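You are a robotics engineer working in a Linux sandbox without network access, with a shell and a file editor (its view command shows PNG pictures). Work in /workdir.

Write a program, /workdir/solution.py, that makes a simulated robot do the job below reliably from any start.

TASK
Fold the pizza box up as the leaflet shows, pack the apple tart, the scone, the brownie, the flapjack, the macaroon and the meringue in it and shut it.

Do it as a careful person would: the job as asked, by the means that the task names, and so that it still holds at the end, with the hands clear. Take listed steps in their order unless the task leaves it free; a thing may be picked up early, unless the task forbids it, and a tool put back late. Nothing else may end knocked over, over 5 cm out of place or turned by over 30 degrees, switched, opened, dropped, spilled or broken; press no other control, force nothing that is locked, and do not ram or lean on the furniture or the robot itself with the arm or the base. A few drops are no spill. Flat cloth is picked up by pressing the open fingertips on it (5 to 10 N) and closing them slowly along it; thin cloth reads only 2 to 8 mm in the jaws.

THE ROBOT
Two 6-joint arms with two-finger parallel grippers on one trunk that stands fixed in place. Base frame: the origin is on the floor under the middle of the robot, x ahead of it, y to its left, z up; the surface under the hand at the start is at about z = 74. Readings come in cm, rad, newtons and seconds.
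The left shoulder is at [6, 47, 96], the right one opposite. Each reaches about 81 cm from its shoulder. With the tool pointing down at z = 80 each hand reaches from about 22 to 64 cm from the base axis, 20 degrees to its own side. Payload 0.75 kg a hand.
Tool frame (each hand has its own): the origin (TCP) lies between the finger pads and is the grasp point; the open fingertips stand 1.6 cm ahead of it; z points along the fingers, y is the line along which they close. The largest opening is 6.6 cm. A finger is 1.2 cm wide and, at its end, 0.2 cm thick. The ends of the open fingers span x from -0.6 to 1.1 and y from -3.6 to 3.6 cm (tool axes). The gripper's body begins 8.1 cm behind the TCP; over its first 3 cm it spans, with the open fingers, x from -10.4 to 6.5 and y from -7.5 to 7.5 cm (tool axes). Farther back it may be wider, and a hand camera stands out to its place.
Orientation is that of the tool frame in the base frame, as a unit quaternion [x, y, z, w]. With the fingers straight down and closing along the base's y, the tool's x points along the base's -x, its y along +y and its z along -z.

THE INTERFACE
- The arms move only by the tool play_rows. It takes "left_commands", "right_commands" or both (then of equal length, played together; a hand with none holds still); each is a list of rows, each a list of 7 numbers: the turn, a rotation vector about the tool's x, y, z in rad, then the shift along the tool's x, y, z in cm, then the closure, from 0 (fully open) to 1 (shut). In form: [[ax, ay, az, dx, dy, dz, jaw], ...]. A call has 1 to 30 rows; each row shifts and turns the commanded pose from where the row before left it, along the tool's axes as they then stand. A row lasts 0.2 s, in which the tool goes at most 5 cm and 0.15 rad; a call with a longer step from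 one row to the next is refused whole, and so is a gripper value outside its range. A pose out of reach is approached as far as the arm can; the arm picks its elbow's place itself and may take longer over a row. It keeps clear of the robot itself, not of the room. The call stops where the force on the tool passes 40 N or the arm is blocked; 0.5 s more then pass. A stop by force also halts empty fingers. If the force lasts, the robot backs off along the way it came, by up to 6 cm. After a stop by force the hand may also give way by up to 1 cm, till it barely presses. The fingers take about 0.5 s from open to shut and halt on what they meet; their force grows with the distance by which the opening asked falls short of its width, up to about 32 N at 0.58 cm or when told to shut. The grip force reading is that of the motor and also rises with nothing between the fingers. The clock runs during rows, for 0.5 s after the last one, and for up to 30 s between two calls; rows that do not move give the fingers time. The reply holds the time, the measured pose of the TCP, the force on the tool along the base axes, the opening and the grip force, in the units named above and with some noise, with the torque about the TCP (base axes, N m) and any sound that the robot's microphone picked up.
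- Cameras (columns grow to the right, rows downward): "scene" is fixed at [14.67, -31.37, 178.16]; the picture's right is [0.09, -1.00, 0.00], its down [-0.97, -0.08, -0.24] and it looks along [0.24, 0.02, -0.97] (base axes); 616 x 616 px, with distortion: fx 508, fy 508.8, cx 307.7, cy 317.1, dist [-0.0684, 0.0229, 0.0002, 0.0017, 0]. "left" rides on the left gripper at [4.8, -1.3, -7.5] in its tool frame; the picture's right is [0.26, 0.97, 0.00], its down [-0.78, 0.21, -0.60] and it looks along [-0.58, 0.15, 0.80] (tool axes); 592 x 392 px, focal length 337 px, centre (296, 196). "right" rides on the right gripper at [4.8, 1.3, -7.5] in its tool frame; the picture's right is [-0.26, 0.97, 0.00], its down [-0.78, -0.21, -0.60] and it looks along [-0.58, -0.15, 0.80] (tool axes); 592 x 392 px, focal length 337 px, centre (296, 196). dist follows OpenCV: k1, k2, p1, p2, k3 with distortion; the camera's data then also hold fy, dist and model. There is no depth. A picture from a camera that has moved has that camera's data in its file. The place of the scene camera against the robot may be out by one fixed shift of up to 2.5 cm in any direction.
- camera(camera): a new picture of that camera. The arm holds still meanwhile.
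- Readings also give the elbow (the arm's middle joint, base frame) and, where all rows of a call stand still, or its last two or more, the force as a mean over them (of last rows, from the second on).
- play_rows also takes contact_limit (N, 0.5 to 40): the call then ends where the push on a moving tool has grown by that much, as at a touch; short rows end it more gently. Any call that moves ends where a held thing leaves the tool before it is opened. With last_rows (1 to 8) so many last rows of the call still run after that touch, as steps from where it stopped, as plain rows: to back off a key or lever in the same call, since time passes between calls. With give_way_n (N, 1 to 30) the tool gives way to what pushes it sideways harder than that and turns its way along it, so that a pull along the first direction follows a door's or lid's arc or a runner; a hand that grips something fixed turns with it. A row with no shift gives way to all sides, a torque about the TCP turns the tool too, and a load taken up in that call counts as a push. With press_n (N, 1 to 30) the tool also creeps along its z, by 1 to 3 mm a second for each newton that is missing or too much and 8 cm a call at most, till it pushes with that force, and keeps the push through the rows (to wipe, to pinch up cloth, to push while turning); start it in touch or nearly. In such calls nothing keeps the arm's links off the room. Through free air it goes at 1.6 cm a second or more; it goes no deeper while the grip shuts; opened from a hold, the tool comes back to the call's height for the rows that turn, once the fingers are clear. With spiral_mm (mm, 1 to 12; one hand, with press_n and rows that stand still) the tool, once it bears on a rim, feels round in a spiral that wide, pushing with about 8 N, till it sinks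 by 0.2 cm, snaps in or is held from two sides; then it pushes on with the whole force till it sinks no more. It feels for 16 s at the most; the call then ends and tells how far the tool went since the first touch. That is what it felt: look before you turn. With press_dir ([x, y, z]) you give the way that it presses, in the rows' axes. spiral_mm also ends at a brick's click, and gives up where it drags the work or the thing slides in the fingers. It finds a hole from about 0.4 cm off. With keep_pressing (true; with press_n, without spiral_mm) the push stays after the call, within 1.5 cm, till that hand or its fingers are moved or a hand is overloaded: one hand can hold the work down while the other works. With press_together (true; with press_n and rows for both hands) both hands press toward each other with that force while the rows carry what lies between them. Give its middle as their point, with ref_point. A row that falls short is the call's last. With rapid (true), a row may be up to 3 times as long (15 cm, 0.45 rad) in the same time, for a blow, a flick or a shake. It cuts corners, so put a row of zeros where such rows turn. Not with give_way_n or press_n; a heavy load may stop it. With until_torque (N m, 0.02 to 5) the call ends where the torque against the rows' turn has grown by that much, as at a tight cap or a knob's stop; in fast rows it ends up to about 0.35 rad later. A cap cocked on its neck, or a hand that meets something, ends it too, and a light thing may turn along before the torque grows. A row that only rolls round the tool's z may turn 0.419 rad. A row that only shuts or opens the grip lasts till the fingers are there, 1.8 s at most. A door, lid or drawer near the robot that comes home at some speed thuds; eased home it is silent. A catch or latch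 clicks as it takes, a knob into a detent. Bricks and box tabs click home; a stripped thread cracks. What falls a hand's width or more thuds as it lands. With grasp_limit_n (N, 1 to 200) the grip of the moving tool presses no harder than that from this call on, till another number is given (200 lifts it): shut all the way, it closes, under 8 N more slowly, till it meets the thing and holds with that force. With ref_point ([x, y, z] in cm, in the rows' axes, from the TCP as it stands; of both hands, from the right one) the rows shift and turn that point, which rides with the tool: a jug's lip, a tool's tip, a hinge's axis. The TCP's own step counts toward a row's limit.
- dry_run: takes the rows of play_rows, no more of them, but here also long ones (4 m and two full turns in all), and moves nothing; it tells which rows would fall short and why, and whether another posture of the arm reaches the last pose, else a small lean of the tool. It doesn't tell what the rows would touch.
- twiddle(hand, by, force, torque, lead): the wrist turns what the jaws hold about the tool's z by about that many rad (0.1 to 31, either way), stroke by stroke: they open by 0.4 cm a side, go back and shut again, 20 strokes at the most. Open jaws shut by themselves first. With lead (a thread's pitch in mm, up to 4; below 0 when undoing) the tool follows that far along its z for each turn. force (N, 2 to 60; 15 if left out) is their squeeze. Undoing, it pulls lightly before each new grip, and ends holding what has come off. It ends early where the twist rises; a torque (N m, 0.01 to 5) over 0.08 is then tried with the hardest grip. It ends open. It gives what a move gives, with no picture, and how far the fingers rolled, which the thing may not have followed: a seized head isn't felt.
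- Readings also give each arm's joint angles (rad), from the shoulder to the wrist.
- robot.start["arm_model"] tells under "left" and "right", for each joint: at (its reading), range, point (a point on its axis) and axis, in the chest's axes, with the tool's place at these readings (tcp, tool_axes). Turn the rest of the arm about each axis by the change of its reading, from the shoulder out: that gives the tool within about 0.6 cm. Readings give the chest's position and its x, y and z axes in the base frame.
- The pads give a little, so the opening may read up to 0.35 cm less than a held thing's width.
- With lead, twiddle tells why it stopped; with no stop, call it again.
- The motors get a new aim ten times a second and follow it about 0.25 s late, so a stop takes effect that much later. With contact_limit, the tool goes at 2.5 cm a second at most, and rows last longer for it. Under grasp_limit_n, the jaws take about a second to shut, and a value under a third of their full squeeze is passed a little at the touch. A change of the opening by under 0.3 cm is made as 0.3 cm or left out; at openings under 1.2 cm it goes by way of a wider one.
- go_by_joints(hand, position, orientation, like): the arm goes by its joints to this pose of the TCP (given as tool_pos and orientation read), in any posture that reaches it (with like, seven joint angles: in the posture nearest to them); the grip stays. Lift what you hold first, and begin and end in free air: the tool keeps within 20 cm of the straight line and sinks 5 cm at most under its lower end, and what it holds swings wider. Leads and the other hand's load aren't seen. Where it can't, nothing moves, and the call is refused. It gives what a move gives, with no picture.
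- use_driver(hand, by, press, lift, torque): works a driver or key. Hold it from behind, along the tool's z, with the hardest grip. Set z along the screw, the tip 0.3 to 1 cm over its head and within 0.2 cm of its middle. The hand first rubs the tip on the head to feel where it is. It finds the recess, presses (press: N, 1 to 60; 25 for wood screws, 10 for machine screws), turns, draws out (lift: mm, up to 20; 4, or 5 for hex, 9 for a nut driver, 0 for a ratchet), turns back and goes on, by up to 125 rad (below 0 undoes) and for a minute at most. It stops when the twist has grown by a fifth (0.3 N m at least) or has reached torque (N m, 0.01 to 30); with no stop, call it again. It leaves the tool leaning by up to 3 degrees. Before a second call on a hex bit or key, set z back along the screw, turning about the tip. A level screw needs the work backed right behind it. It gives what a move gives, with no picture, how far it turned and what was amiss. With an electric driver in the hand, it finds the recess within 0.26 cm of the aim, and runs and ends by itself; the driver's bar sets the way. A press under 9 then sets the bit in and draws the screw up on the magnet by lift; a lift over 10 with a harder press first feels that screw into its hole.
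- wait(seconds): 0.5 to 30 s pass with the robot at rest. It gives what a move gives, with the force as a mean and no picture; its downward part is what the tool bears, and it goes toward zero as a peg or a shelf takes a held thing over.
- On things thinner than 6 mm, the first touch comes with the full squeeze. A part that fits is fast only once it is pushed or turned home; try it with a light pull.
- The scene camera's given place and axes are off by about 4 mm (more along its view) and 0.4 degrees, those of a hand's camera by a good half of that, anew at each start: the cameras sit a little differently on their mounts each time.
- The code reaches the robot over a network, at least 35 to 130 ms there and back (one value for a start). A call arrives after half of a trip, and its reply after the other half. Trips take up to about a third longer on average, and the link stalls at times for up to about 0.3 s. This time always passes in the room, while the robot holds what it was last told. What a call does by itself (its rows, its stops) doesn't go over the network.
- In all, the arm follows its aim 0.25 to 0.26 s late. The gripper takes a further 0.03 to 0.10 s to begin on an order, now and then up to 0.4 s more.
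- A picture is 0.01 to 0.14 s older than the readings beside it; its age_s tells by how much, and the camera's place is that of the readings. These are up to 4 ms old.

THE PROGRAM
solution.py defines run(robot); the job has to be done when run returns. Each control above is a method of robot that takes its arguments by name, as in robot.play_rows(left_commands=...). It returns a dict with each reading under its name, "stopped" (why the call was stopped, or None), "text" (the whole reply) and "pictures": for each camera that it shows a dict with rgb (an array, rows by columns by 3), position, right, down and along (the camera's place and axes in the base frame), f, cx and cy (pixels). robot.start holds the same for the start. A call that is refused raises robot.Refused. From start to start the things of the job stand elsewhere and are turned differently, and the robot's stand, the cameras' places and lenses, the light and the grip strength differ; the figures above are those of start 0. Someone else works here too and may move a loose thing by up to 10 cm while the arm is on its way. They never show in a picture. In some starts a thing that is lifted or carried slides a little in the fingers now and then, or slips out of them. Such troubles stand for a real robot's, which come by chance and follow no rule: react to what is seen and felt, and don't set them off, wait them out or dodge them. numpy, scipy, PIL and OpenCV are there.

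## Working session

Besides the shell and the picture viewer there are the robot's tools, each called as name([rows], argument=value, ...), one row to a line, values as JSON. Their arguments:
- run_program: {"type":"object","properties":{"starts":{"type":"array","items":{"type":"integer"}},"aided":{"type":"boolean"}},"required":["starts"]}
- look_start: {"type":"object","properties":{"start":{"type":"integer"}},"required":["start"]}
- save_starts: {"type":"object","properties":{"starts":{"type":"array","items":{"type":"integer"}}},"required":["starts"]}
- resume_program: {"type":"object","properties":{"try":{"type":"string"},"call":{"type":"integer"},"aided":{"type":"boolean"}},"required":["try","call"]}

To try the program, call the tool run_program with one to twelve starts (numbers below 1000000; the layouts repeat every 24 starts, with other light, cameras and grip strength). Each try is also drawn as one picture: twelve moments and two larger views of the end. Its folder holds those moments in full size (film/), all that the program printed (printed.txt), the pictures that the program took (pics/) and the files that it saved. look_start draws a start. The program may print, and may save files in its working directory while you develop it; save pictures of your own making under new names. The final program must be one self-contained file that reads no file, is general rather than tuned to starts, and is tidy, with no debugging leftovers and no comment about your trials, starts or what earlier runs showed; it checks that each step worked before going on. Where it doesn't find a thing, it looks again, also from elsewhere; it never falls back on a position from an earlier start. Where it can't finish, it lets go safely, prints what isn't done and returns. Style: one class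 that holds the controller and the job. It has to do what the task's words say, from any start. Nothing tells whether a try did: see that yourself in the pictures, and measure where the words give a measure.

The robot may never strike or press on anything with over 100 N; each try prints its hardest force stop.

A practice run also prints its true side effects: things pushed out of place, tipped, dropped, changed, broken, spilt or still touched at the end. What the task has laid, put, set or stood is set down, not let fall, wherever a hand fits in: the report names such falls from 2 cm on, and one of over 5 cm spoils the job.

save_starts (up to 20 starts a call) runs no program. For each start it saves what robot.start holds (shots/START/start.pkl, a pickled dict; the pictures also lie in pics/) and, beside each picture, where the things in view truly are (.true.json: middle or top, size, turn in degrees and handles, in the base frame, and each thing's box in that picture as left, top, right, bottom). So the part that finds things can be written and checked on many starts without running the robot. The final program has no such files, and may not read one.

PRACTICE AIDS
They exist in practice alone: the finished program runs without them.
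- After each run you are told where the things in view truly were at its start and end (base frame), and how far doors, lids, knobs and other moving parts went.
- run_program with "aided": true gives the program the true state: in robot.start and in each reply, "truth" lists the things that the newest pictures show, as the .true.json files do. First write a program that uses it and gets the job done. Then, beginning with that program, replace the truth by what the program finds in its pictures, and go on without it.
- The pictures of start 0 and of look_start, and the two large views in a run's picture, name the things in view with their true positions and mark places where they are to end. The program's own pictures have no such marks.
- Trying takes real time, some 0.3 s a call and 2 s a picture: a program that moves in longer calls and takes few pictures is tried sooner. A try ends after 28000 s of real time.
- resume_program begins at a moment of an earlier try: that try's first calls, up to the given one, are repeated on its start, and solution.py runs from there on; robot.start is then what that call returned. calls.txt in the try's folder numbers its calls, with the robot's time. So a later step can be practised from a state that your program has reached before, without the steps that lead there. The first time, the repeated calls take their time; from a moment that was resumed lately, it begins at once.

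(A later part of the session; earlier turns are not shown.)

```bash
cd /workdir; cat src/d_fold.py
```

```text
    # ---------------------------------------------------------------- moves that fold card

    def crease(self, name):
        """A point of a panel's crease on the table, the way out along the flat panel, and the panel's width."""
        (x, y), out, width = PANELS[name].crease, PANELS[name].out, PANELS[name].width
        self.origin = vec(x, y, 0)
        return self.at(x, y), turn(UP, self.yaw + out) @ X, width

    def stance(self, hinge, out, least, most):
        """The hand's axes across a crease that keep the joints off their limits while it rolls from least to most.

        Also tells which finger is the outer one, how far the tip's corner hangs down and how far the roll can go."""
        axis, best = np.cross(out, UP), None
        for lean, outer in itertools.product((0, 8, -8, 16, -16, 24, -24), (1, -1)):
            axes = turn(out, lean) @ np.column_stack([np.cross(UP, outer * out), outer * out, -UP])
            q, worst, reached = None, 0.25, least
            for roll in np.linspace(least, most, 16):
                rolled = turn(axis, roll) @ axes
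                q = self.posture(hinge + 2 * rolled[:, 1] * outer - 0.5 * rolled[:, 2], rolled, near=q)
                if joint_margin(q) < 0.1:
                    break
                worst, reached = min(worst, joint_margin(q), abs(q[4]) - 0.08), roll
            score = reached / 50 + worst - abs(lean) * 1e-3
            if best is None or score > best[0]:
                best = score, axes, outer, max(0.6 * axes[2, 0], -1.1 * axes[2, 0]), reached
        return best[1:]

    def finger_aim(self, tip, axes, finger, opening, push=0.0, closing=None):
        """The waypoint that puts one fingertip (or with 0 their middle) at tip."""
        return aim(tip - axes @ vec(0, finger * opening / 2, TIP), axes, opening if closing is None else closing, push)

    def persist(self, *waypoints, hand="right", **options):
        """A loaded move that goes on where it is cut short only because the card has shifted in the jaws."""
        for _ in range(4):
            if self.move(*waypoints, hand=hand, loaded=True, **options):
                return True
            if "left the tool" not in (self.reading["stopped"] or ""):
                break
            place, axes = self.pose(hand)
            gaps = [np.linalg.norm(w[0] - place) + 5 * np.linalg.norm(rotvec(axes.T @ w[1])) for w in waypoints]
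            waypoints = waypoints[int(np.argmin(gaps)):]
        return False

    def pivot(self, out, finger, push, roll=0.0, opening=None, closing=None, slide=0.0, gain=0.7, rate=2.5, **options):
        """Rolls the hand and changes its opening about a fingertip that presses with the given push.

        With closing the jaws are told to close without the hand making up for it."""
        bias, now, tip = self.feel(), self.opening(), self.fingertip(finger)
        _, axes, felt = self.goal["right"]
        to = now if opening is None else opening
        count, way = math.ceil(max(abs(roll) / rate, abs(to - now) / 0.4, 1)), []
        for part in np.arange(1, count + 1) / count:
            goal = self.finger_aim(tip + out * slide * part, turn(np.cross(out, UP), roll * part) @ axes, finger,
                                   now + (to - now) * part, felt + (push - felt) * gain * min(1, 2 * part))
            way.append(aim(*goal[:2], closing if opening is None else goal[2], goal[3]))
        return self.move(*way, way[-1], way[-1], loaded=True, bias=bias, swing=8, **options)

    def overloaded(self):
        return "force" in (self.reading["stopped"] or "")

    def bearing(self, out):
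        """Where the table's push on the fingertips acts: from -0.5 at the inner tip to 0.5 at the outer one."""
        force, moment = self.force(), np.array(self.reading["right_moment"])
        return (100 * moment @ np.cross(out, UP) - TIP * force @ out) / max(force[2], 5.0) / self.opening()

    def held_angle(self, hinge, out, width, outer):
        """The angle at which the outer finger holds a panel: by its edge or, once it leans past the finger, by its face."""
        tip, across = self.fingertip(outer) - hinge - UP * CARD / 2, outer * self.pose()[1][:, 1]
        if tip @ across < 0:
            return math.degrees(math.atan2(tip[2], tip @ out)) - 1.5
        return math.degrees(math.atan2(across[2], across @ out) + math.acos(min((tip @ across + 0.33) / width, 1)))

    def prise(self, name, angle, to=100, width=None):
        """Raises a flat or low panel: one fingertip pins the card behind the crease, the other lifts the panel's edge."""
        hinge, out, own_width = self.crease(name)
        axes, outer, heel, most = self.stance(hinge, out, -8, 48)
        width = width or own_width
        reach = width * cosd(angle)
        wide, axes = min(OPEN, reach + 1.9), turn(np.cross(out, UP), -7) @ axes

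        def grasp(rolled):
            stage = 2 * angle + 1.25 * rolled
            down, squeeze = np.interp(stage, (16, 40, 70), (28, 21, 16)), np.interp(stage, (14, 24, 36, 56), (19, 15, 10, 6))
            return -down * UP - min(0.42 * down, 0.65 * squeeze * cosd(rolled)) * out, float(squeeze)

        tip = hinge + out * (reach + min(0.8, (OPEN - reach) / 2))
        above = self.finger_aim(tip + UP * (heel + 0.8), axes, outer, wide)
        self.travel(above[0] + UP * (1 + width * sind(angle)), axes, opening=wide, floor=self.headroom())
        self.settle(*above[:2])
        self.shift(-0.7 * UP, step=0.5)
        (push, pinch), rolled = grasp(0), -2
        self.pivot(out, outer, -8 * UP, gain=1)
        light = push * (0.35, 0.35, 0.85)
        self.pivot(out, outer, light, gain=0.85, roll=1.5)
        for _ in range(14):
            self.tell(f'level {math.degrees(math.asin(outer*self.pose()[1][2,1])):.1f} b {self.bearing(out):.2f}')
            level = self.bearing(out) < 0.25 and self.force()[2] > 8
            if level or self.overloaded() or abs((self.fingertip(outer) - tip) @ out) > 1.5:
                break
            self.pivot(out, outer, light, roll=0.7 + angle / 50)
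        for force, limit in ((light, 7), (push, pinch)):
            if level and not self.overloaded():
                self.pivot(out, -outer, force, closing=min(reach - 0.3, self.opening() - 0.8), grasp_limit_n=limit)
        self.tell(f'pinch b {self.bearing(out):.2f}')
        hinge = hinge + out * ((self.fingertip(outer) - hinge) @ out - reach + 0.12)
        while level and rolled < most - 1 and not self.overloaded() and (self.reading["right_gripper_force"] > 2.5 or angle > 15):
            missing = to - self.held_angle(hinge, out, width, outer)
            if missing < 2.5:
                break
            roll = min(np.interp(rolled + angle, (0, 8, 25), (1.5, 3, 6)), most - rolled, max(missing / 1.5, 2))
            rolled += roll
            push, pinch = grasp(rolled)
            self.pivot(out, -outer, push, roll=roll, closing=self.opening() - np.clip(0.07 * missing, 0.35, 0.8), grasp_limit_n=pinch)
            self.tell(f'rolled {rolled:.0f} held {self.held_angle(hinge, out, width, outer):.0f}')
        self.pivot(out, -outer, -8 * UP, closing=min(OPEN, self.opening() + 0.8))
        self.pivot(out, -outer, -8 * UP, roll=min(0, 6 - rolled), opening=OPEN, rate=7, grasp_limit_n=200)
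        self.shift(0.4 * out + UP * (2.5 + width * sind(angle + 20)), step=1.5)
        self.tell('off')

    def pin(self, hinge, out, inset, stance, over):
        """Comes down astride a crease and presses the inner fingertip on the card that far behind it."""
        axes, outer, heel, _ = stance
        tip = hinge - inset * out + UP * (CARD + heel)
        above = self.finger_aim(tip + UP * (over + 0.8), axes, -outer, OPEN)
        self.travel(above[0] + UP, axes, opening=OPEN, floor=self.headroom())
        self.settle(*above[:2])
        self.move(self.finger_aim(tip + 0.4 * UP, axes, -outer, OPEN), self.finger_aim(tip, axes, -outer, OPEN, 5), step=0.8)
        self.pivot(out, -outer, -18 * UP - 3 * out, gain=0.9)

    def fold_over(self, name, angle, to, lean=45, width=None, rise=0.0):
        """Folds a half-raised panel by closing the jaws on it, with one fingertip pinning the card behind its crease.

        rise is how high over that crease the panel's own begins."""
        hinge, out, own_width = self.crease(name)
        stance = _, outer, _, lean = self.stance(hinge, out, -3, lean)
        width = width or own_width
        inset = min(OPEN - 0.75 - max(width * cosd(angle), 0) - rise / 2, width + 0.3 - 1.5 * rise)

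        def gap(fold, roll):
            if fold < 90 + roll:
                return width * cosd(fold - roll) + CARD / 2 * sind(fold - roll) + (rise - CARD / 2) * sind(roll) + inset * cosd(roll)
            return (inset * sind(fold) + CARD / 2 * (1 + cosd(fold)) - rise * cosd(fold)) / sind(fold - roll)

        def farthest(fold):
            return min(fold, lean + math.degrees(math.acos(max((0.3 - inset * cosd(lean)) / width, -1))))

        roomy = inset > 0.7 * width
        to = farthest(to if roomy else min(to, 130))
        self.pin(hinge, out, inset, stance, rise + width * sind(angle))
        self.tell(f'down inset {inset:.1f} to {to:.0f} lean {lean:.0f}')
        push, upright = -22 * UP - 2 * out, min(to, 90 + lean)
        for third in (1, 2, 3):
            self.pivot(out, -outer, push, roll=lean / 3, rate=5, grasp_limit_n=20,
                       opening=min(OPEN, gap(angle + (upright - angle) * third / 3, lean * third / 3)))
        if to > upright:
            self.pivot(out, -outer, push, opening=gap(to, lean))
        for _ in range(2 * roomy):
            inset, held = (hinge - self.fingertip(-outer)) @ out, self.held_angle(hinge + rise * UP, out, width, outer)
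            self.tell(f'fold {to:.0f} held {held:.0f}')
            if gap(held, lean) - gap(farthest(to), lean) > 0.12 and not self.overloaded():
                self.pivot(out, -outer, push, opening=self.opening() + gap(farthest(to), lean) - gap(held, lean))
        self.pause(1.5)
        self.tell('folded')
        self.pivot(out, -outer, push / 2, roll=-lean / 2, opening=min(OPEN, inset + 2.2), rate=7, grasp_limit_n=200)
        self.pivot(out, -outer, push / 3, roll=-lean / 2, opening=OPEN, rate=7)
        self.shift(UP * (width + 1.5), step=1.5)
        self.tell('off')

    def take_side(self, name, along):
        """Grips a standing side by its faces; returns the pose of the hand."""
        hinge, out, width = self.crease(name)
        hinge, angle = hinge + turn(UP, self.yaw) @ Y * along, self.angles[name]
        axes = self.stance(hinge, out, angle - 90, 0)[0]
        rolled = turn(np.cross(out, UP), angle - 90)
        above, astride = (self.finger_aim(hinge + rolled @ UP * radius, rolled @ axes, 0, 2.4) for radius in (width + 1, width - 2.1))
        self.travel(*above[:2], opening=2.4, floor=self.headroom())
        self.move(astride, step=1.5)
        self.tell('astride')
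        self.grip(0, grasp_limit_n=200)
        self.tell('gripped')
        return astride[:2]

    def slide_box(self, name, x, y, yaw):
        """Slides the box to a place by one of its standing sides, turning it only once it is well on its way."""
        place, axes = self.take_side(name, along=4.0 if yaw == 180 else 0.5)
        change, goal, way = wrap(yaw - self.yaw), vec(x, y, TABLE), []
        for shifted, turned in ((0.3, 0), (0.6, 0.15), (0.85, 0.45), (1, 0.75), (1, 1)):
            spun = turn(UP, change * turned)
            way.append(aim(self.centre + (goal - self.centre) * shifted + spun @ (place - self.centre), spun @ axes, 0))
        if self.opening() < 0.6:
            self.persist(*way, step=1.0, swing=2.5)
        self.tell('carried')
        now, now_axes = self.pose()
        spun = turn(UP, heading(now_axes[:, 1]) - heading(axes[:, 1]))
        self.centre = vec(*(now + spun @ (self.centre - place))[:2], TABLE)
        self.yaw += heading(spun[:, 0])
        self.move(*[aim(now, now_axes, 2.4)] * 2, aim(now + 5 * UP, now_axes), loaded=True, step=1.5)

    def swing_ear(self, name, to, push):
        """Takes an ear by its faces and swings it in about its upright crease, pressing the box down so that it stays."""
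        side, end = (1 if "right" in name else -1), (1 if "back" in name else -1)
        self.origin = vec(9.65 * side, 9.82 * end, 0)
        box, lean, angle = turn(UP, self.yaw), min(self.angles[PANELS[name].parent], 88), self.angles[name]
        up = box @ vec(side * cosd(lean), 0, sind(lean))
        hinge, along = self.at(*np.multiply(PANELS[name].crease, 1), CARD / 2), box @ Y * end

        def holding(fold, opening, finger, height=2.9, force=0.0):
            reach = turn(up, fold * side * end) @ along
            axes = np.column_stack([finger * reach, np.cross(-up, finger * reach), -up])
            return self.finger_aim(hinge + reach * (4.2 - 0.25 * finger) + up * height, axes, 0, opening, force)

        def margin(finger):
            middle = self.posture(*holding((angle + to) / 2, 0, finger)[:2])
            return min(joint_margin(self.posture(*holding(fold, 0, finger)[:2], near=middle)) for fold in folds)

        folds, rest = np.linspace(angle, to, 24), 0.65 * (to - 14)
        finger = max((1, -1), key=margin)
        self.travel(*holding(angle, 3, finger, 6)[:2], opening=3, floor=self.headroom())
        self.move(holding(angle, 3, finger), step=1.5)
        self.tell('astride')
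        self.grip(0, grasp_limit_n=200)
        self.tell('gripped')
        for chunk in np.array_split(folds[1:], 4):
            self.persist(*(holding(fold, 0, finger, force=np.interp(fold, (70, 120), (2, push))) for fold in chunk))
            self.tell(f'ear {chunk[-1]:.0f}')
        self.pause(2)
        self.persist(*(holding(fold, 0, finger) for fold in np.linspace(to, rest, 10)[1:]))
        self.move(*[holding(rest, 2.5, finger)] * 2, holding(rest, 2.5, finger, 6.5), loaded=True, step=1.5)
        self.tell('off')

    def crease_wall_top(self, pinch):
        """Creases the narrow wall top: with the front wall pinned, the outer fingertip drags the standing inner wall up."""
        hinge, out, _ = self.crease("wall top")
        stance = _, outer, _, _ = self.stance(hinge, out, -8, 16)
        slope = self.angles["wall top"] + self.angles["inner wall"]
        inset = min(OPEN - 1.0 - PANELS["inner wall"].width * cosd(slope), 1.8)
        self.pin(hinge, out, inset, stance, 0.7 + PANELS["inner wall"].width * sind(slope))
        self.tell(f'down inset {inset:.1f}')
        self.pivot(out, -outer, -20 * UP - 4 * out, roll=-1, opening=inset + 2.4, grasp_limit_n=12)
        self.pivot(out, -outer, -20 * UP - 4 * out, roll=-3, opening=inset + 1.0)
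        push, first = -29 * (UP + 0.27 * out), None
        for squeeze, most in ((pinch, 13), (pinch + 2, 8)):
            self.pivot(out, -outer, push, gain=0.9)
            self.pivot(out, -outer, push, closing=self.opening() - 0.8, grasp_limit_n=15)
            first, rolled = first or self.opening(), 0
            self.tell('pinched')
            while rolled < most and first - self.opening() < 0.5 and not self.overloaded():
                rolled += 2.2
                self.pivot(out, -outer, push, roll=2.2, closing=self.opening() - 0.8, grasp_limit_n=squeeze)
                self.tell(f'lift {rolled:.0f}')
            if most < 13 or first - self.opening() > 0.5 or self.overloaded() or (hinge - self.fingertip(-outer)) @ out < inset - 0.7:
                break
            for _ in range(2):
                self.pivot(out, -outer, -22 * UP - 2 * out, roll=-rolled / 2, opening=inset + 1.5, grasp_limit_n=20)
            self.pivot(out, -outer, push, opening=inset + 1.0)
        self.pivot(out, -outer, -8 * UP, roll=4 - rolled, opening=4.5, grasp_limit_n=200)
        self.shift(7 * UP, step=1.5)
        self.tell('off')

    def roll_in(self):
        """Rolls the inner wall down over the ears with one fingertip, while the other one pushes the front wall upright.

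        The box slides along ahead of the hand: only its friction holds the wall up till the inner wall is past the ears."""
        hinge, out, _ = self.crease("front wall")
        axes, outer, heel, _ = self.stance(hinge - 3 * out, out, -20, 3)
        wall, top, slope = np.cumsum([self.angles[name] for name in FRONT])

        def way(angle):
            return out * cosd(angle) + UP * sind(angle)

        def leading(inward, height, opening, roll=20, push=0.0):
            return self.finger_aim(hinge - inward * out + UP * (height + heel), turn(np.cross(out, UP), -roll) @ axes, -outer, opening, push)

        touch = UP * CARD / 2 + 5.0 * way(wall) + WALL_TOP * way(top) + 4.1 * way(slope) + CARD / 2 * way(slope - 90)
        inward, height = -touch @ out, touch[2]
        above = leading(inward - 0.3, height + 1.3, OPEN)
        self.travel(above[0] + UP, above[1], opening=OPEN, floor=self.headroom())
        self.settle(*above[:2])
        self.move(leading(inward, height, OPEN), step=0.5, grasp_limit_n=10)
        self.tell('on')
        for point in ROLL_IN:
            if point[0] > inward + 0.5:
                self.persist(leading(*point), step=0.4)
                self.tell(f'lever {point}')
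                if self.overloaded() or self.force()[2] > 22:
                    break
        else:
            self.grip(0, grasp_limit_n=25)
            self.tell('pinch')
            self.pivot(out, 0, -14 * UP, closing=0, grasp_limit_n=4)
            self.pivot(out, 0, -10 * UP, closing=0)
            self.tell('ease')
        self.centre = self.centre - out * max((hinge - self.fingertip(outer)) @ out, 0)
        self.grip(max(3.0, self.opening()), grasp_limit_n=200)
        self.shift(6 * UP)
        self.tell('off')

    def seat_front(self):
        """Presses on the wall top with both fingertips till the tabs are home in their slots."""
        hinge, out, _ = self.crease("front wall")
        axes, _, heel, _ = self.stance(hinge, np.cross(UP, out), -3, 3)
        top = hinge - 0.4 * out + UP * (5.5 + heel) - 0.25 * axes[:, 0]
        above = self.finger_aim(top + UP, axes, 0, OPEN)
        self.travel(*above[:2], opening=OPEN, floor=self.headroom())
        self.settle(*above[:2])
        self.move(self.finger_aim(top, axes, 0, OPEN, 4), step=0.4)
        for force in (10, 18, 26, 31, 31):
            if not self.overloaded():
                self.pivot(out, 0, -force * UP, gain=0.9)
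                self.tell(f'press {force}')
        self.pivot(out, 0, -3 * UP, gain=1)
        self.shift(4 * UP)
        self.tell('off')

    # ---------------------------------------------------------------- the steps of the leaflet

    def look_along(self, name, free, guesses=({},)):
        """Looks along a crease, with the hand turned as it works there."""
        hinge, out, _ = self.crease(name)
        facing = heading(-self.stance(hinge, out, -8, 48)[0][:, 0]) - self.yaw
        self.look(*(turn(UP, -self.yaw) @ (hinge + 2 * out - self.centre))[:2], facing, free, guesses)

    def stand_up(self, name, least, fold, lean=45):
        """Creases a panel so far that it stays at an angle of least or more by itself."""
        self.look_along(name, {})
        for _ in range(9):
            angle = self.angles[name]
            if angle >= least:
                return
            if angle < 33:
                self.prise(name, max(angle, 0), to=min(fold, 105))
            else:
                self.fold_over(name, angle, fold, lean)
                fold += 3 * (angle > 62)
            self.look_along(name, {name: (0, 72) if angle < 33 else (45, 108)})
        raise Unfinished(f"the {name} does not stay up")

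    def move_box(self, side, x, y, yaw, within=2.0):
        for _ in range(4):
            if np.linalg.norm(self.centre[:2] - (x, y)) < within and abs(wrap(self.yaw - yaw)) < 2 + within:
                return
            self.slide_box(side, x, y, yaw)
            self.look_along(side, {side: (60, 105)})
        raise Unfinished("the box could not be slid into reach")

    def fold_sides(self):
        first, second = SIDES if self.centre[0] > 43 else SIDES[::-1]
        self.stand_up(first, 86, 157)
        self.move_box(first, *WORK_PLACE)
        self.stand_up(second, 86, 157)

    def fold_ears(self, end, least, fold):
        for side in ("right", "left"):
            name = f"{side} {end} ear"
            x, y = PANELS[name].crease
            for attempt in range(5):
                self.look(x, y, 180, {name: (45, 108) if attempt else (-54, 12), f"{side} side": (75, 99)})
                if self.angles[name] > least - 3 * attempt:
                    break
                self.swing_ear(name, fold + 3 * attempt, 8 + 3 * attempt)
            else:
                raise Unfinished(f"the {name} does not stay folded")

    def crease_front(self):
        """Creases the inner wall, the wall top and the front wall in turn."""
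        self.look_along("front wall", {})
        for attempt in range(7):
            if self.angles["inner wall"] > 39 - attempt:
                break
            self.prise("inner wall", max(self.angles["inner wall"], 0), to=88)
            self.look_along("front wall", {"inner wall": (0, 57)})
        else:
            raise Unfinished("the inner wall could not be raised")
        for attempt in range(9):
            wall, slope = self.angles["front wall"], self.angles["wall top"] + self.angles["inner wall"]
            if wall > 36:
                return
            if wall > 10 or (slope > 85 and attempt):
                self.prise("front wall", max(wall, 0), to=92, width=5.3)
                self.look_along("front wall", {"front wall": (0, 51), "inner wall": (-39, 60)})
                continue
            if slope > 64 and attempt:
                self.fold_over("wall top", slope, 146 + 6 * attempt, width=4.9, rise=WALL_TOP)
            else:
                self.crease_wall_top(min(18 + attempt, 22))
            self.angles["wall top"] = 48.0
            self.look_along("front wall", {"inner wall": (-39, 60)})
        raise Unfinished("the front wall could not be raised")

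    def lock_front(self):
        """Rolls the front wall and the inner wall over the ears and seats the tabs."""
        clicks, rolled = self.clicks, dict.fromkeys(FRONT, 90.0)
        for _ in range(3):
            if self.angles["front wall"] < 80:
                self.move_box("right side", *WORK_PLACE, within=7)
                self.roll_in()
            else:
                self.seat_front()
            self.look_along("front wall", {"front wall": (21, 96), "inner wall": (12, 120)}, (rolled, {"wall top": 55.0}))
            if self.angles["front wall"] > 80 and self.clicks > clicks + 1:
                self.angles.update(rolled, **{name: 90.0 for name in (*SIDES, "right front ear", "left front ear")})
                return
        raise Unfinished("the front wall is not locked")
```

```bash
cd /workdir; cat src/c_see.py src/dev.py
```

```text
    # ---------------------------------------------------------------- seeing the box

    def at(self, x, y, z=0.0):
        return self.centre + turn(UP, self.yaw) @ vec(x, y, z)

    def camera_pose(self, q, hand, errors):
        (place, axes), mount = true_pose(q, hand, errors), self.mount[hand]
        return {"place": place + axes @ (mount.place + errors[11:14]), "axes": axes @ spin(errors[14:]) @ mount.axes}

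    def view(self, camera):
        view = pinhole(self.robot.camera(camera=camera)["pictures"][camera])
        if camera == "scene":
            return view._replace(place=view.place + self.scene_error)
        return view._replace(**self.camera_pose(self.joints(camera), camera, self.errors[camera]))

    def view_of(self, focus, axes, hand, height):
        """A picture of a point, taken with the hand's axes as given and the fingertips this high; None if out of reach."""
        sight = axes @ unit(vec(-0.4, -0.1 * mirror(hand), 0.9))
        camera = axes @ self.mount[hand].place
        place = focus - camera - sight * (TABLE + height + TIP + camera[2] - focus[2]) / -sight[2]
        q = self.posture(place, axes, hand)
        if joint_margin(q) < 0.12 or q[2] < 0.35 or q[4] < 0.2 or place[0] < 26:
            return None
        self.travel(place, axes, hand, opening=OPEN, floor=min(height, self.headroom()))
        self.pause(0.5)
        return self.view(hand)

    def headroom(self):
        """The height over the table at which the TCP passes over the box."""
        frames = panel_frames(self.angles)
        return max(9.5, self.folded(frames, np.arange(len(RIM_PANEL)), RIM_PLACE)[:, 2].max() + 4)

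    def card_distance(self, view, frames, pixels):
        """How far from the camera the rays through these pixels meet the folded card."""
        rays, nearest = view.rays(pixels), np.full(len(pixels), np.inf)
        for name, (axes, shift) in frames.items():
            start, way, (corners, _, normals) = (view.place - shift) @ axes, rays @ axes, EDGES[name]
            for face in (0, CARD):
                distance = (face - start[2]) / np.where(np.abs(way[:, 2]) < 1e-6, 1e-6, way[:, 2])
                inside = ((start + way * distance[:, None]) @ normals.T <= np.sum(corners * normals, axis=1)).all(axis=1)
                nearest = np.where(inside & (distance > 0), np.minimum(nearest, distance), nearest)
        return nearest

    def folded(self, frames, which, points, shifted=True):
        axes, shifts = (np.array(part)[RIM_PANEL[which]] for part in zip(*frames.values()))
        return np.einsum("nij,nj->ni", axes, points) + shifts * shifted

    def outline(self, view, angles):
        """The rim points that show as edges: their numbers, flat places, pixels and normals, and which have the table behind them."""
        frames, every = panel_frames(angles), np.arange(len(RIM_PANEL))
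        places = self.folded(frames, every, RIM_PLACE)
        pixels = view.pixels(places)
        along, outward, face = (view.pixels(places + self.folded(frames, every, way, False)) - pixels for way in
                                (0.1 * np.cross(RIM_NORMAL, UP), 0.1 * RIM_NORMAL, np.tile(CARD * UP, (len(every), 1))))
        normals = along[:, ::-1] * (1, -1) / (np.linalg.norm(along, axis=1, keepdims=True) + 1e-9)
        normals *= np.where(np.sum(normals * outward, axis=1, keepdims=True) < 0, -1, 1)
        upper = np.sum(normals * face, axis=1, keepdims=True) > 0
        pixels, distance = pixels + upper * face, np.linalg.norm(places - view.place, axis=1)
        size = vec(*view.colours.shape[1::-1])
        which = np.flatnonzero((np.abs(pixels - size / 2) < size / 2 - 4).all(axis=1))
        step = normals[which] * view.f / distance[which, None]
        before, behind, beyond = (self.card_distance(view, frames, pixels[which] + step * cm) - distance[which]
                                  for cm in (-0.06, 0.1, 0.45))
        shown = (before > -1) & (behind > 1.2) & (beyond > 1.2)
        which = which[shown]
        return (which, RIM_PLACE[which] + upper[which] * CARD * UP, pixels[which], normals[which],
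                np.isinf(behind[shown]) & np.isinf(beyond[shown]))

    def edge_layers(self, view):
        """How yellow and how bright each pixel is; what the black fingers hide is left out."""
        red, green, blue = np.moveaxis(view.colours, -1, 0)
        layers = np.dstack([1.7 * green - blue - 0.7 * red, (red + green) / 2])
        dark = ((red < np.percentile(red, 85) - 1.05) & (layers[..., 0] < np.percentile(layers[..., 0], 85))).astype(np.uint8)
        fingers = cv2.dilate(cv2.morphologyEx(dark, cv2.MORPH_OPEN, np.ones((9, 9), np.uint8)), np.ones((9, 9), np.uint8))
        layers[fingers > 0] = math.nan
        return layers

    def edge_strength(self, layers, pixels, normals, on_table, reach):
        """How much of an edge there is at each whole pixel from -reach to reach along the normals."""
        steps = np.arange(-reach - 2, reach + 3)[None, :, None]
        profile = np.mean([sample(layers, (pixels + side * normals[:, ::-1] * (1, -1))[:, None] + steps * normals[:, None])
                           for side in (-2, 0, 2)], axis=0)
        drop = (profile[:, :-4] + profile[:, 1:-3] - profile[:, 3:-1] - profile[:, 4:]) / 2
        return np.where(on_table[:, None], drop[..., 0] / 0.15, np.abs(drop[..., 1]) / 0.3)

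    def fit_box(self, view, pivot, pose, angles, free, doubt, reaches, unknown=()):
        """Moves the box and the free creases till the model's edges lie on those of the picture.

        pose is the box's (axes, origin); it tips about the pivot. doubt is how far off the pose (cm, degrees) and each
        free crease may be. Panels that hang on an unknown crease are left out."""
        layers, change = self.edge_layers(view), np.zeros(len(doubt))

        def changed(by):
            tip = spin(np.radians(vec(*by[3:5], 0)))
            return ((tip @ turn(UP, by[5]) @ pose[0], pivot + tip @ (pose[1] + by[:3] - pivot)),
                    {**angles, **{name: angles[name] + more for name, more in zip(free, by[6:])}})

        def offsets(by):
            to_pose, to_angles = changed(by)
            moved = view.seen_from(*to_pose).pixels(self.folded(panel_frames(to_angles), which, places))
            return np.sum((moved - pixels) * normals, axis=1)

        for reach in reaches:
            now_pose, now_angles = changed(change)
            which, places, pixels, normals, on_table = self.outline(view.seen_from(*now_pose), now_angles)
            if len(which) < 20:
                return Fit(pose, angles, 0.0, *np.zeros((3, 0)))
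            strength = self.edge_strength(layers, pixels, normals, on_table, reach)
            clear = np.isfinite(strength[:, reach]) & ~hanging_on(unknown)[RIM_PANEL[which]]
            strength = np.nan_to_num(strength)
            best = np.argmax(strength[:, 1:-1] * (1 - 0.4 * np.linspace(-1, 1, 2 * reach - 1) ** 2), axis=1) + 1
            before, peak, after = (strength[np.arange(len(best)), best + side] for side in (-1, 0, 1))
            found = best - reach + np.clip((after - before) / np.maximum(4 * peak - 2 * before - 2 * after, 1e-3), -1, 1)
            weight = np.clip((peak - 0.25) / 0.35, 0, 1) * clear * np.where(on_table | (reach < 10), 1, 0.1)
            here = offsets(change)
            slopes = np.column_stack([(offsets(change + 0.01 * one) - here) / 0.01 for one in np.eye(len(doubt))])
            step = np.zeros(len(doubt))
            for scale in np.geomspace(reach, max(reach / 6, 0.8), 6):
                robust = weight / (1 + ((found - here - slopes @ step) / scale) ** 2) / (4 * scale ** 2 + 4)
                step = np.linalg.solve(slopes.T @ (slopes * robust[:, None]) + np.diag(doubt ** -2.0),
                                       slopes.T @ (robust * (found - here)) - change / doubt ** 2)
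            change += step
        matched = clear & (peak > 0.35) & (np.abs(found - here - slopes @ step) < 1.6)
        self._debug = pixels, normals, on_table, clear, matched, found - here - slopes @ step, which
        pose, angles = changed(change)
        return Fit(pose, angles, np.sum(matched & on_table) / (np.sum(clear & on_table) + 12),
                   self.folded(panel_frames(angles), which, places)[matched],
                   (pixels + found[:, None] * normals)[matched], normals[matched])

    def agreement(self, view, layers, angles):
        """How well the picture bears out the edges that the box would show with these crease angles."""
        _, _, pixels, normals, on_table = self.outline(view, angles)
        strength = self.edge_strength(layers, pixels, normals, on_table, 3) * (1 - np.linspace(-0.7, 0.7, 7) ** 2)
        return float(np.nansum(np.clip(strength.max(axis=1), 0, 0.8) - 0.3))

    def best_angles(self, view, layers, angles, free):
        """The agreement and the crease angles that fit the picture best, tried crease by crease."""
        for name, (least, most) in [*free.items()] * min(len(free), 2):
            tries = [{**angles, name: angle} for angle in np.arange(least, most + 1, 3.0)]
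            angles = max(tries, key=lambda one: self.agreement(view, layers, one))
        return self.agreement(view, layers, angles), angles

    def read_box(self, view, focus, free, guesses):
        """The box's pose, and the angles of the free creases within their ranges, from a picture of a hand's camera."""
        layers, fits, doubt = self.edge_layers(view), [], vec(0.4, 0.4, 0.08, 0.15, 0.15, 1, *[5] * len(free))
        for off, rough in [(0 * X, True), *((0.4 * off, False) for off in NEAR), *((off, True) for off in NEAR[1:])]:
            pose = self.fit_box(view, focus, (turn(UP, self.yaw), self.centre + off), self.angles, [],
                                doubt[:6] * (vec(4, 4, 1, 1, 1, 4) if rough else 1), (40, 24, 12, 6, 4)[2 - 2 * rough:], free).pose
            _, angles = max((self.best_angles(view.seen_from(*pose), layers, {**self.angles, **guess}, free) for guess in guesses),
                            key=lambda found: found[0])
            fit = self.fit_box(view, focus, pose, angles, list(free), doubt, (6, 4, 4))
            if all(least - 7 < fit.angles[name] < most + 7 for name, (least, most) in free.items()):
                fits.append(fit)
                if fit.quality > 0.72:
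                    break
        return max(fits, key=lambda fit: fit.quality, default=fit._replace(quality=0.0))

    def look(self, x, y, facing, free=(), guesses=({},), hand="right", height=17):
        """Measures the box anew, looking at its point (x, y) along the heading facing (in its own frame) or from elsewhere."""
        missed = 0
        for lean, more, higher in itertools.product((0, 15, 30), (0, 180, 45, -45, 90, -90), (0, 6)):
            focus, ahead = self.at(x, y), turn(UP, self.yaw + facing + more) @ X
            axes = turn(np.cross(unit(focus - shoulder(hand)), UP), lean) @ turn(UP, heading(ahead)) @ DOWN
            view = self.view_of(focus - 4 * ahead, axes, hand, height + higher)
            if view is None:
                continue
            fit = self.read_box(view, focus, dict(free), guesses)
            if self.accept(view, fit, focus, free):
                return self.adopt(fit)
            missed += 1
            if missed > 7:
                break
            if missed % 3 == 1:
                self.find_box(self.yaw + np.arange(-45, 46, 3))
        raise Unfinished("the box could not be made out")

    def accept(self, view, fit, focus, free):
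        return fit.quality > 0.55

    def search_box(self, view, yaws):
        """Finds the box anywhere on the table in a picture of the scene camera."""
        cell, half = 0.5, 84
        ground = np.stack([*np.meshgrid(np.arange(20, 80, cell), np.arange(-80, 30, cell), indexing="ij")], axis=-1)
        wide = np.pad(ground, ((half, half), (half, half), (0, 0)), "reflect", reflect_type="odd")
        yellow = sample(self.edge_layers(view)[..., 0], view.pixels(np.dstack([wide, np.full(wide.shape[:2], TABLE)])))
        card = np.nan_to_num(np.clip((yellow - np.nanpercentile(yellow[half:-half, half:-half], 30)) / 0.2, 0, 1), nan=0.3)
        seen = view.seen_from(turn(UP, self.yaw), self.centre)
        _, _, pixels, normals, on_table = self.outline(seen, self.angles)
        rays = [seen.rays((pixels + side * normals * seen.f / np.linalg.norm(seen.place))[on_table]) for side in (-0.8, 0.8)]
        inside, outside = (seen.place - way * seen.place[2] / way[:, 2:] for way in rays)
        found = []
        for yaw in yaws:
            pattern = np.zeros((2 * half + 1, 2 * half + 1), np.float32)
            for points, sign in ((inside, 1), (outside, -1)):
                cells = np.clip(np.round((points @ turn(UP, yaw).T)[:, :2] / cell).astype(int), -half, half) + half
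                np.add.at(pattern, tuple(cells.T), sign)
            scores = cv2.matchTemplate(card, pattern, cv2.TM_CCORR)
            found.append((scores.max(), yaw, *ground[np.unravel_index(scores.argmax(), scores.shape)]))
        _, yaw, x, y = max(found)
        centre = vec(x, y, TABLE)
        return self.fit_box(view, centre, (turn(UP, yaw), centre), self.angles, [], vec(1, 1, 1, 0.05, 0.05, 3), (8, 5, 4))

    def adopt(self, fit):
        self.centre, self.yaw, self.angles = vec(*fit.pose[1][:2], TABLE), heading(fit.pose[0][:, 0]), fit.angles

    def find_box(self, yaws):
        """Looks for the box with the scene camera, with the arms out of its way."""
        for hand in HANDS:
            self.park(hand)
        for _ in range(3):
            fit = self.search_box(self.view("scene"), yaws)
            if fit.quality > 0.4:
                return self.adopt(fit)
        raise Unfinished("the box was not found")

    def calibrate(self, hand, wanted):
        """Learns how far an arm and its camera are from their readings, from pictures of the flat blank."""
        sightings, missed = [], 0
        foci = ((0, 12), (0, -14), (8, 14), (-8, -12), (8, -12), (-8, 14), (0, 30))

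        def misfit(unknown):
            errors, (x, y, yaw) = unknown[:-3] * ARM_DOUBT, unknown[-3:]
            pose = turn(UP, self.yaw + yaw), self.centre + vec(x, y, 0)
            gaps = [np.sum((self.mount[hand]._replace(**self.camera_pose(q, hand, errors)).seen_from(*pose).pixels(fit.points)
                            - fit.pixels) * fit.normals, axis=1) for q, fit in sightings]
            return np.concatenate([*(np.arctan(gap) / 2 for gap in gaps), unknown[:-3], unknown[-3:] / (2 if hand == "right" else 0.01)])

        for number in range(400):
            focus = self.at(*foci[number % len(foci)])
            roll = heading(focus - shoulder(hand)) + wrap(137.5 * number, 250)
            lean = turn(turn(UP, 97 * number) @ X, (0, 25, 12)[number % 3])
            view = self.view_of(focus, lean @ turn(UP, roll) @ DOWN, hand, (24, 15, 20, 13)[number % 4] if sightings else 26)
            if view is None:
                continue
            doubt = vec(1.5, 1.5, 0.7, 4, 4, 5) / min(1 + len(sightings), 3)
            fit = max((self.fit_box(view, self.fingertip(0, hand), (turn(UP, self.yaw), self.centre + off), self.angles, [], doubt,
                                    (40, 24, 12, 6, 4, 4)) for off in ([0 * X] if sightings else NEAR)), key=lambda fit: fit.quality)
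            self.tell(f"calibrate {number} quality {fit.quality:.2f} n {len(fit.points)}", hand)
            if fit.quality < 0.55:
                missed += 1
                if missed > 10:
                    break
                if missed % 3 == 0:
                    self.find_box(np.arange(0, 360, 3))
                    sightings = []
                continue
            sightings.append((self.joints(hand), fit))
            unknown = np.concatenate([self.errors[hand] / ARM_DOUBT, np.zeros(3)])
            unknown = optimize.least_squares(misfit, unknown).x
            self.errors[hand] = unknown[:-3] * ARM_DOUBT
            self.centre, self.yaw = self.centre + vec(*unknown[-3:-1], 0), self.yaw + unknown[-1]
            if len(sightings) == wanted:
                return
        raise Unfinished(f"the {hand} hand's camera did not make out the blank")


# ======================================================= development harness
import pickle, base64, time, re
np.set_printoptions(precision=2, suppress=True, linewidth=220)
LOG=open('log.txt','w')
def log(*a):
    print(*a,file=LOG); LOG.flush()
class Spy:
    def __init__(s, robot, n):
        s.r=robot; s.start=robot.start; s.Refused=robot.Refused; s.n=n; s.truth={}; s.fresh=[]; s.note(robot.start)
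    def note(s, r):
        if r.get('truth'):
            s.fresh=[t['name'] for t in r['truth']]
            for t in r['truth']: s.truth[t['name']]=t
        return r
    def __getattr__(s, k):
        def f(**kw):
            r=getattr(s.r,k)(**kw); s.n+=1
            if r.get('stopped'): log(f'  [{s.n}] STOP', r['stopped'].replace('stopped in ','').replace(' (right hand)','')[:70])
            for l in r['text'].split('\n'):
                if 'out of reach' in l or 'sound' in l or 'hear' in l or 'click' in l or 'thud' in l: log(f'  [{s.n}] !!', l[:200])
            return s.note(r)
        return f
SHORT={'right side':'Rs','left side':'Ls','front wall':'Fw','wall top':'Wt','inner wall':'Iw','right front ear':'Rfe','left front ear':'Lfe','right back ear':'Rbe','left back ear':'Lbe','back wall':'Bw','lid':'Lid','right wing':'Rw','left wing':'Lw','flap':'Fl'}
def own(k): return k[10:].replace('lid ','')
class Dev(PizzaBoxJob):
    gauge=None; cheat=True; nlook=0; origin=np.zeros(3)
    def raw_box(s):
        T=s.robot.truth; b=T['pizza box']; c=vec(*b['centre'][:2],TABLE); yaw=b['yaw']
        P={'right side':(9.65,0),'left side':(-9.65,0),'front wall':(0,-10.17),'back wall':(0,10.16)}
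        pr=[(vec(*P[k],0),vec(*T['pizza box '+k]['pivot'][:2],TABLE)) for k in P if 'pizza box '+k in s.robot.fresh]+[(vec(0,0,0),c)]
        if len(pr)>2:
            a=np.array([p[0] for p in pr]); w=np.array([p[1] for p in pr]); a0,w0=a.mean(0),w.mean(0); a=a-a0; w=w-w0
            yaw=math.degrees(math.atan2((a[:,0]*w[:,1]-a[:,1]*w[:,0]).sum(),(a[:,:2]*w[:,:2]).sum())); c=w0-turn(UP,yaw)@a0
        return c,yaw
    def to_mine(s,p):
        if s.gauge is None: return p
        return s.gauge[0]+turn(UP,s.gauge[2])@(p-s.gauge[1])
    def true_box(s):
        c,yaw=s.raw_box(); return s.to_mine(c),yaw+(s.gauge[2] if s.gauge else 0)
    def set_gauge(s):
        if s.robot.truth:
            c,yaw=s.raw_box(); s.gauge=(s.centre.copy(),c,wrap(s.yaw-yaw)); log('gauge',s.centre-c,round(s.gauge[2],2))
    def true_angles(s):
        T=s.robot.truth; a={own(k):t['now'] for k,t in T.items() if 'now' in t and own(k) in SHORT}
        if 'pizza box lid' in s.robot.fresh and 'pizza box back wall' not in s.robot.fresh:
            c,yaw=s.raw_box(); p=turn(UP,-yaw)@(vec(*T['pizza box lid']['pivot'])-c); a['back wall']=math.degrees(math.atan2(p[2]-0.15,p[1]-10.16))
        return a
    def fresh(s): return {own(k) for k in s.robot.fresh}|({'back wall'} if 'pizza box lid' in s.robot.fresh else set())
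    def keep(s,view,**kw):
        s.nlook+=1
        img=cv2.imencode('.jpg',np.clip(np.exp(view.colours)-6+.5,0,255).astype(np.uint8),[cv2.IMWRITE_JPEG_QUALITY,97,cv2.IMWRITE_JPEG_SAMPLING_FACTOR,cv2.IMWRITE_JPEG_SAMPLING_FACTOR_444])[1]
        rec=dict(img=img,cam=tuple(view[1:]),before=(s.centre.copy(),s.yaw,dict(s.angles)),n=s.robot.n,**kw)
        if s.robot.truth: rec.update(box=s.true_box(),angles=s.true_angles(),fresh=s.fresh(),things={k:{**t,'centre':s.to_mine(vec(*t['centre']))} for k,t in s.robot.truth.items() if not k.startswith('pizza') and 'centre' in t})
        with open('looks.pkl','ab') as f: pickle.dump(rec,f)
    def accept(s,view,fit,focus,free):
        s.keep(view,focus=focus,free=dict(free),fit=(fit.pose,fit.angles,fit.quality))
        ok=super().accept(view,fit,focus,free); txt=''
        if s.robot.truth:
            c,yaw=s.true_box(); A=s.true_angles(); loc=turn(UP,-s.yaw)@(focus-s.centre); err=(fit.pose[1]+fit.pose[0]@loc-c-turn(UP,yaw)@loc)[:2]; dy=wrap(heading(fit.pose[0][:,0])-yaw)
            txt=f"err {err} {dy:.1f} "+' '.join(f"{SHORT[k]}={fit.angles[k]:.0f}/{A.get(k,0):.0f}{'' if k in s.fresh() else '?'}" for k in free)
            s._bad=np.linalg.norm(err)>0.5 or abs(dy)>1.5 or not ok
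        else: txt=f"box {fit.pose[1][0]:.1f},{fit.pose[1][1]:.1f},{heading(fit.pose[0][:,0])%360:.1f} "+' '.join(f"{SHORT[k]}={fit.angles[k]:.0f}" for k in free)
        log(f"{s.robot.n} LOOK{s.nlook} q {fit.quality:.2f} {txt}")
        s._looked=True; s._free=list(free)
        return ok or (s.cheat and bool(s.robot.truth))
    def adopt(s,fit):
        super().adopt(fit)
        if s.cheat and s.robot.truth and getattr(s,'_looked',False):
            A=s.true_angles()
            for k in s._free:
                if k not in s.fresh(): continue
                v=A[k]+(A['wall top']-s.angles['wall top'] if k=='inner wall' else 0)
                if abs(s.angles[k]-v)>7: log('   CHEAT',k,round(s.angles[k]),'->',round(v)); s.angles[k]=v
            if s._bad: log('   CHEAT pose'); s.centre,s.yaw=s.true_box()
        s._looked=False
    def tell(s,tag='',hand='right'):
        p,R=s.pose(hand); o=s.opening(hand); txt=''
        c,yaw=s.true_box() if s.robot.truth else (s.centre,s.yaw); B=turn(UP,yaw)
        tips=[B.T@(p+R@vec(0,k*o/2,TIP)-c)-s.origin for k in (-1,1)]
        txt=f"{np.round(tips[0],1)}{np.round(tips[1],1)}"
        if s.robot.truth:
            b=s.robot.truth['pizza box']
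            txt+=f" box {c[0]:.1f},{c[1]:.1f},{yaw%360:.1f}"+(f" z{b['centre'][2]} t{b['tilt']}" if b['tilt'] or b['centre'][2]>74.2 else '')+' '+' '.join(f"{SHORT[k]}={v:.0f}" for k,v in s.true_angles().items() if abs(v)>1.5 and k in s.fresh())
        r=s.reading
        log(re.sub(' +',' ',f"{s.robot.n} {tag}: op {o:.2f}/{r[hand+'_gripper_force']:.0f} F{np.round(s.force(hand)).astype(int)} M{np.round(r[hand+'_moment'],1)} {txt}").replace('[ ','['))
    def mark(s,name):
        s.pause(0.5)
        st={k:v for k,v in s.__dict__.items() if k not in ('robot','reading') and not k.startswith('_')}
        st['mount']={h:tuple(m[1:]) for h,m in s.mount.items()}
        pickle.dump((s.robot.n,st,s.robot.truth),open(f'mark_{name}.pkl','wb')); log(f'== mark {name} at call {s.robot.n}, t={s.reading["time"]}')
def traced(name):
    f=getattr(PizzaBoxJob,name)
    def g(s,*a,**k):
        log('--',name,*[round(x,1) if isinstance(x,float) else x for x in a if not isinstance(x,np.ndarray)],f"t={s.reading['time']:.0f}"); return f(s,*a,**k)
    setattr(Dev,name,g)
for _n in ('prise','fold_over','slide_box','swing_ear','crease_wall_top','roll_in','seat_front','find_box'): traced(_n)
def make(robot):
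    if not STATE: return Dev(Spy(robot,0))
    n,st,truth=pickle.loads(base64.b64decode(STATE)); spy=Spy(robot,n); spy.truth={**truth,**spy.truth}
    d=Dev.__new__(Dev); d.robot=spy; d.reading=robot.start; d.__dict__.update(st); d.mount={h:View(None,*m) for h,m in st['mount'].items()}; return d
def begin(d):
    d.find_box(np.arange(0,360,3)); d.calibrate('right',8); d.set_gauge(); log('errors',np.round(d.errors['right']/ARM_DOUBT,1))
```

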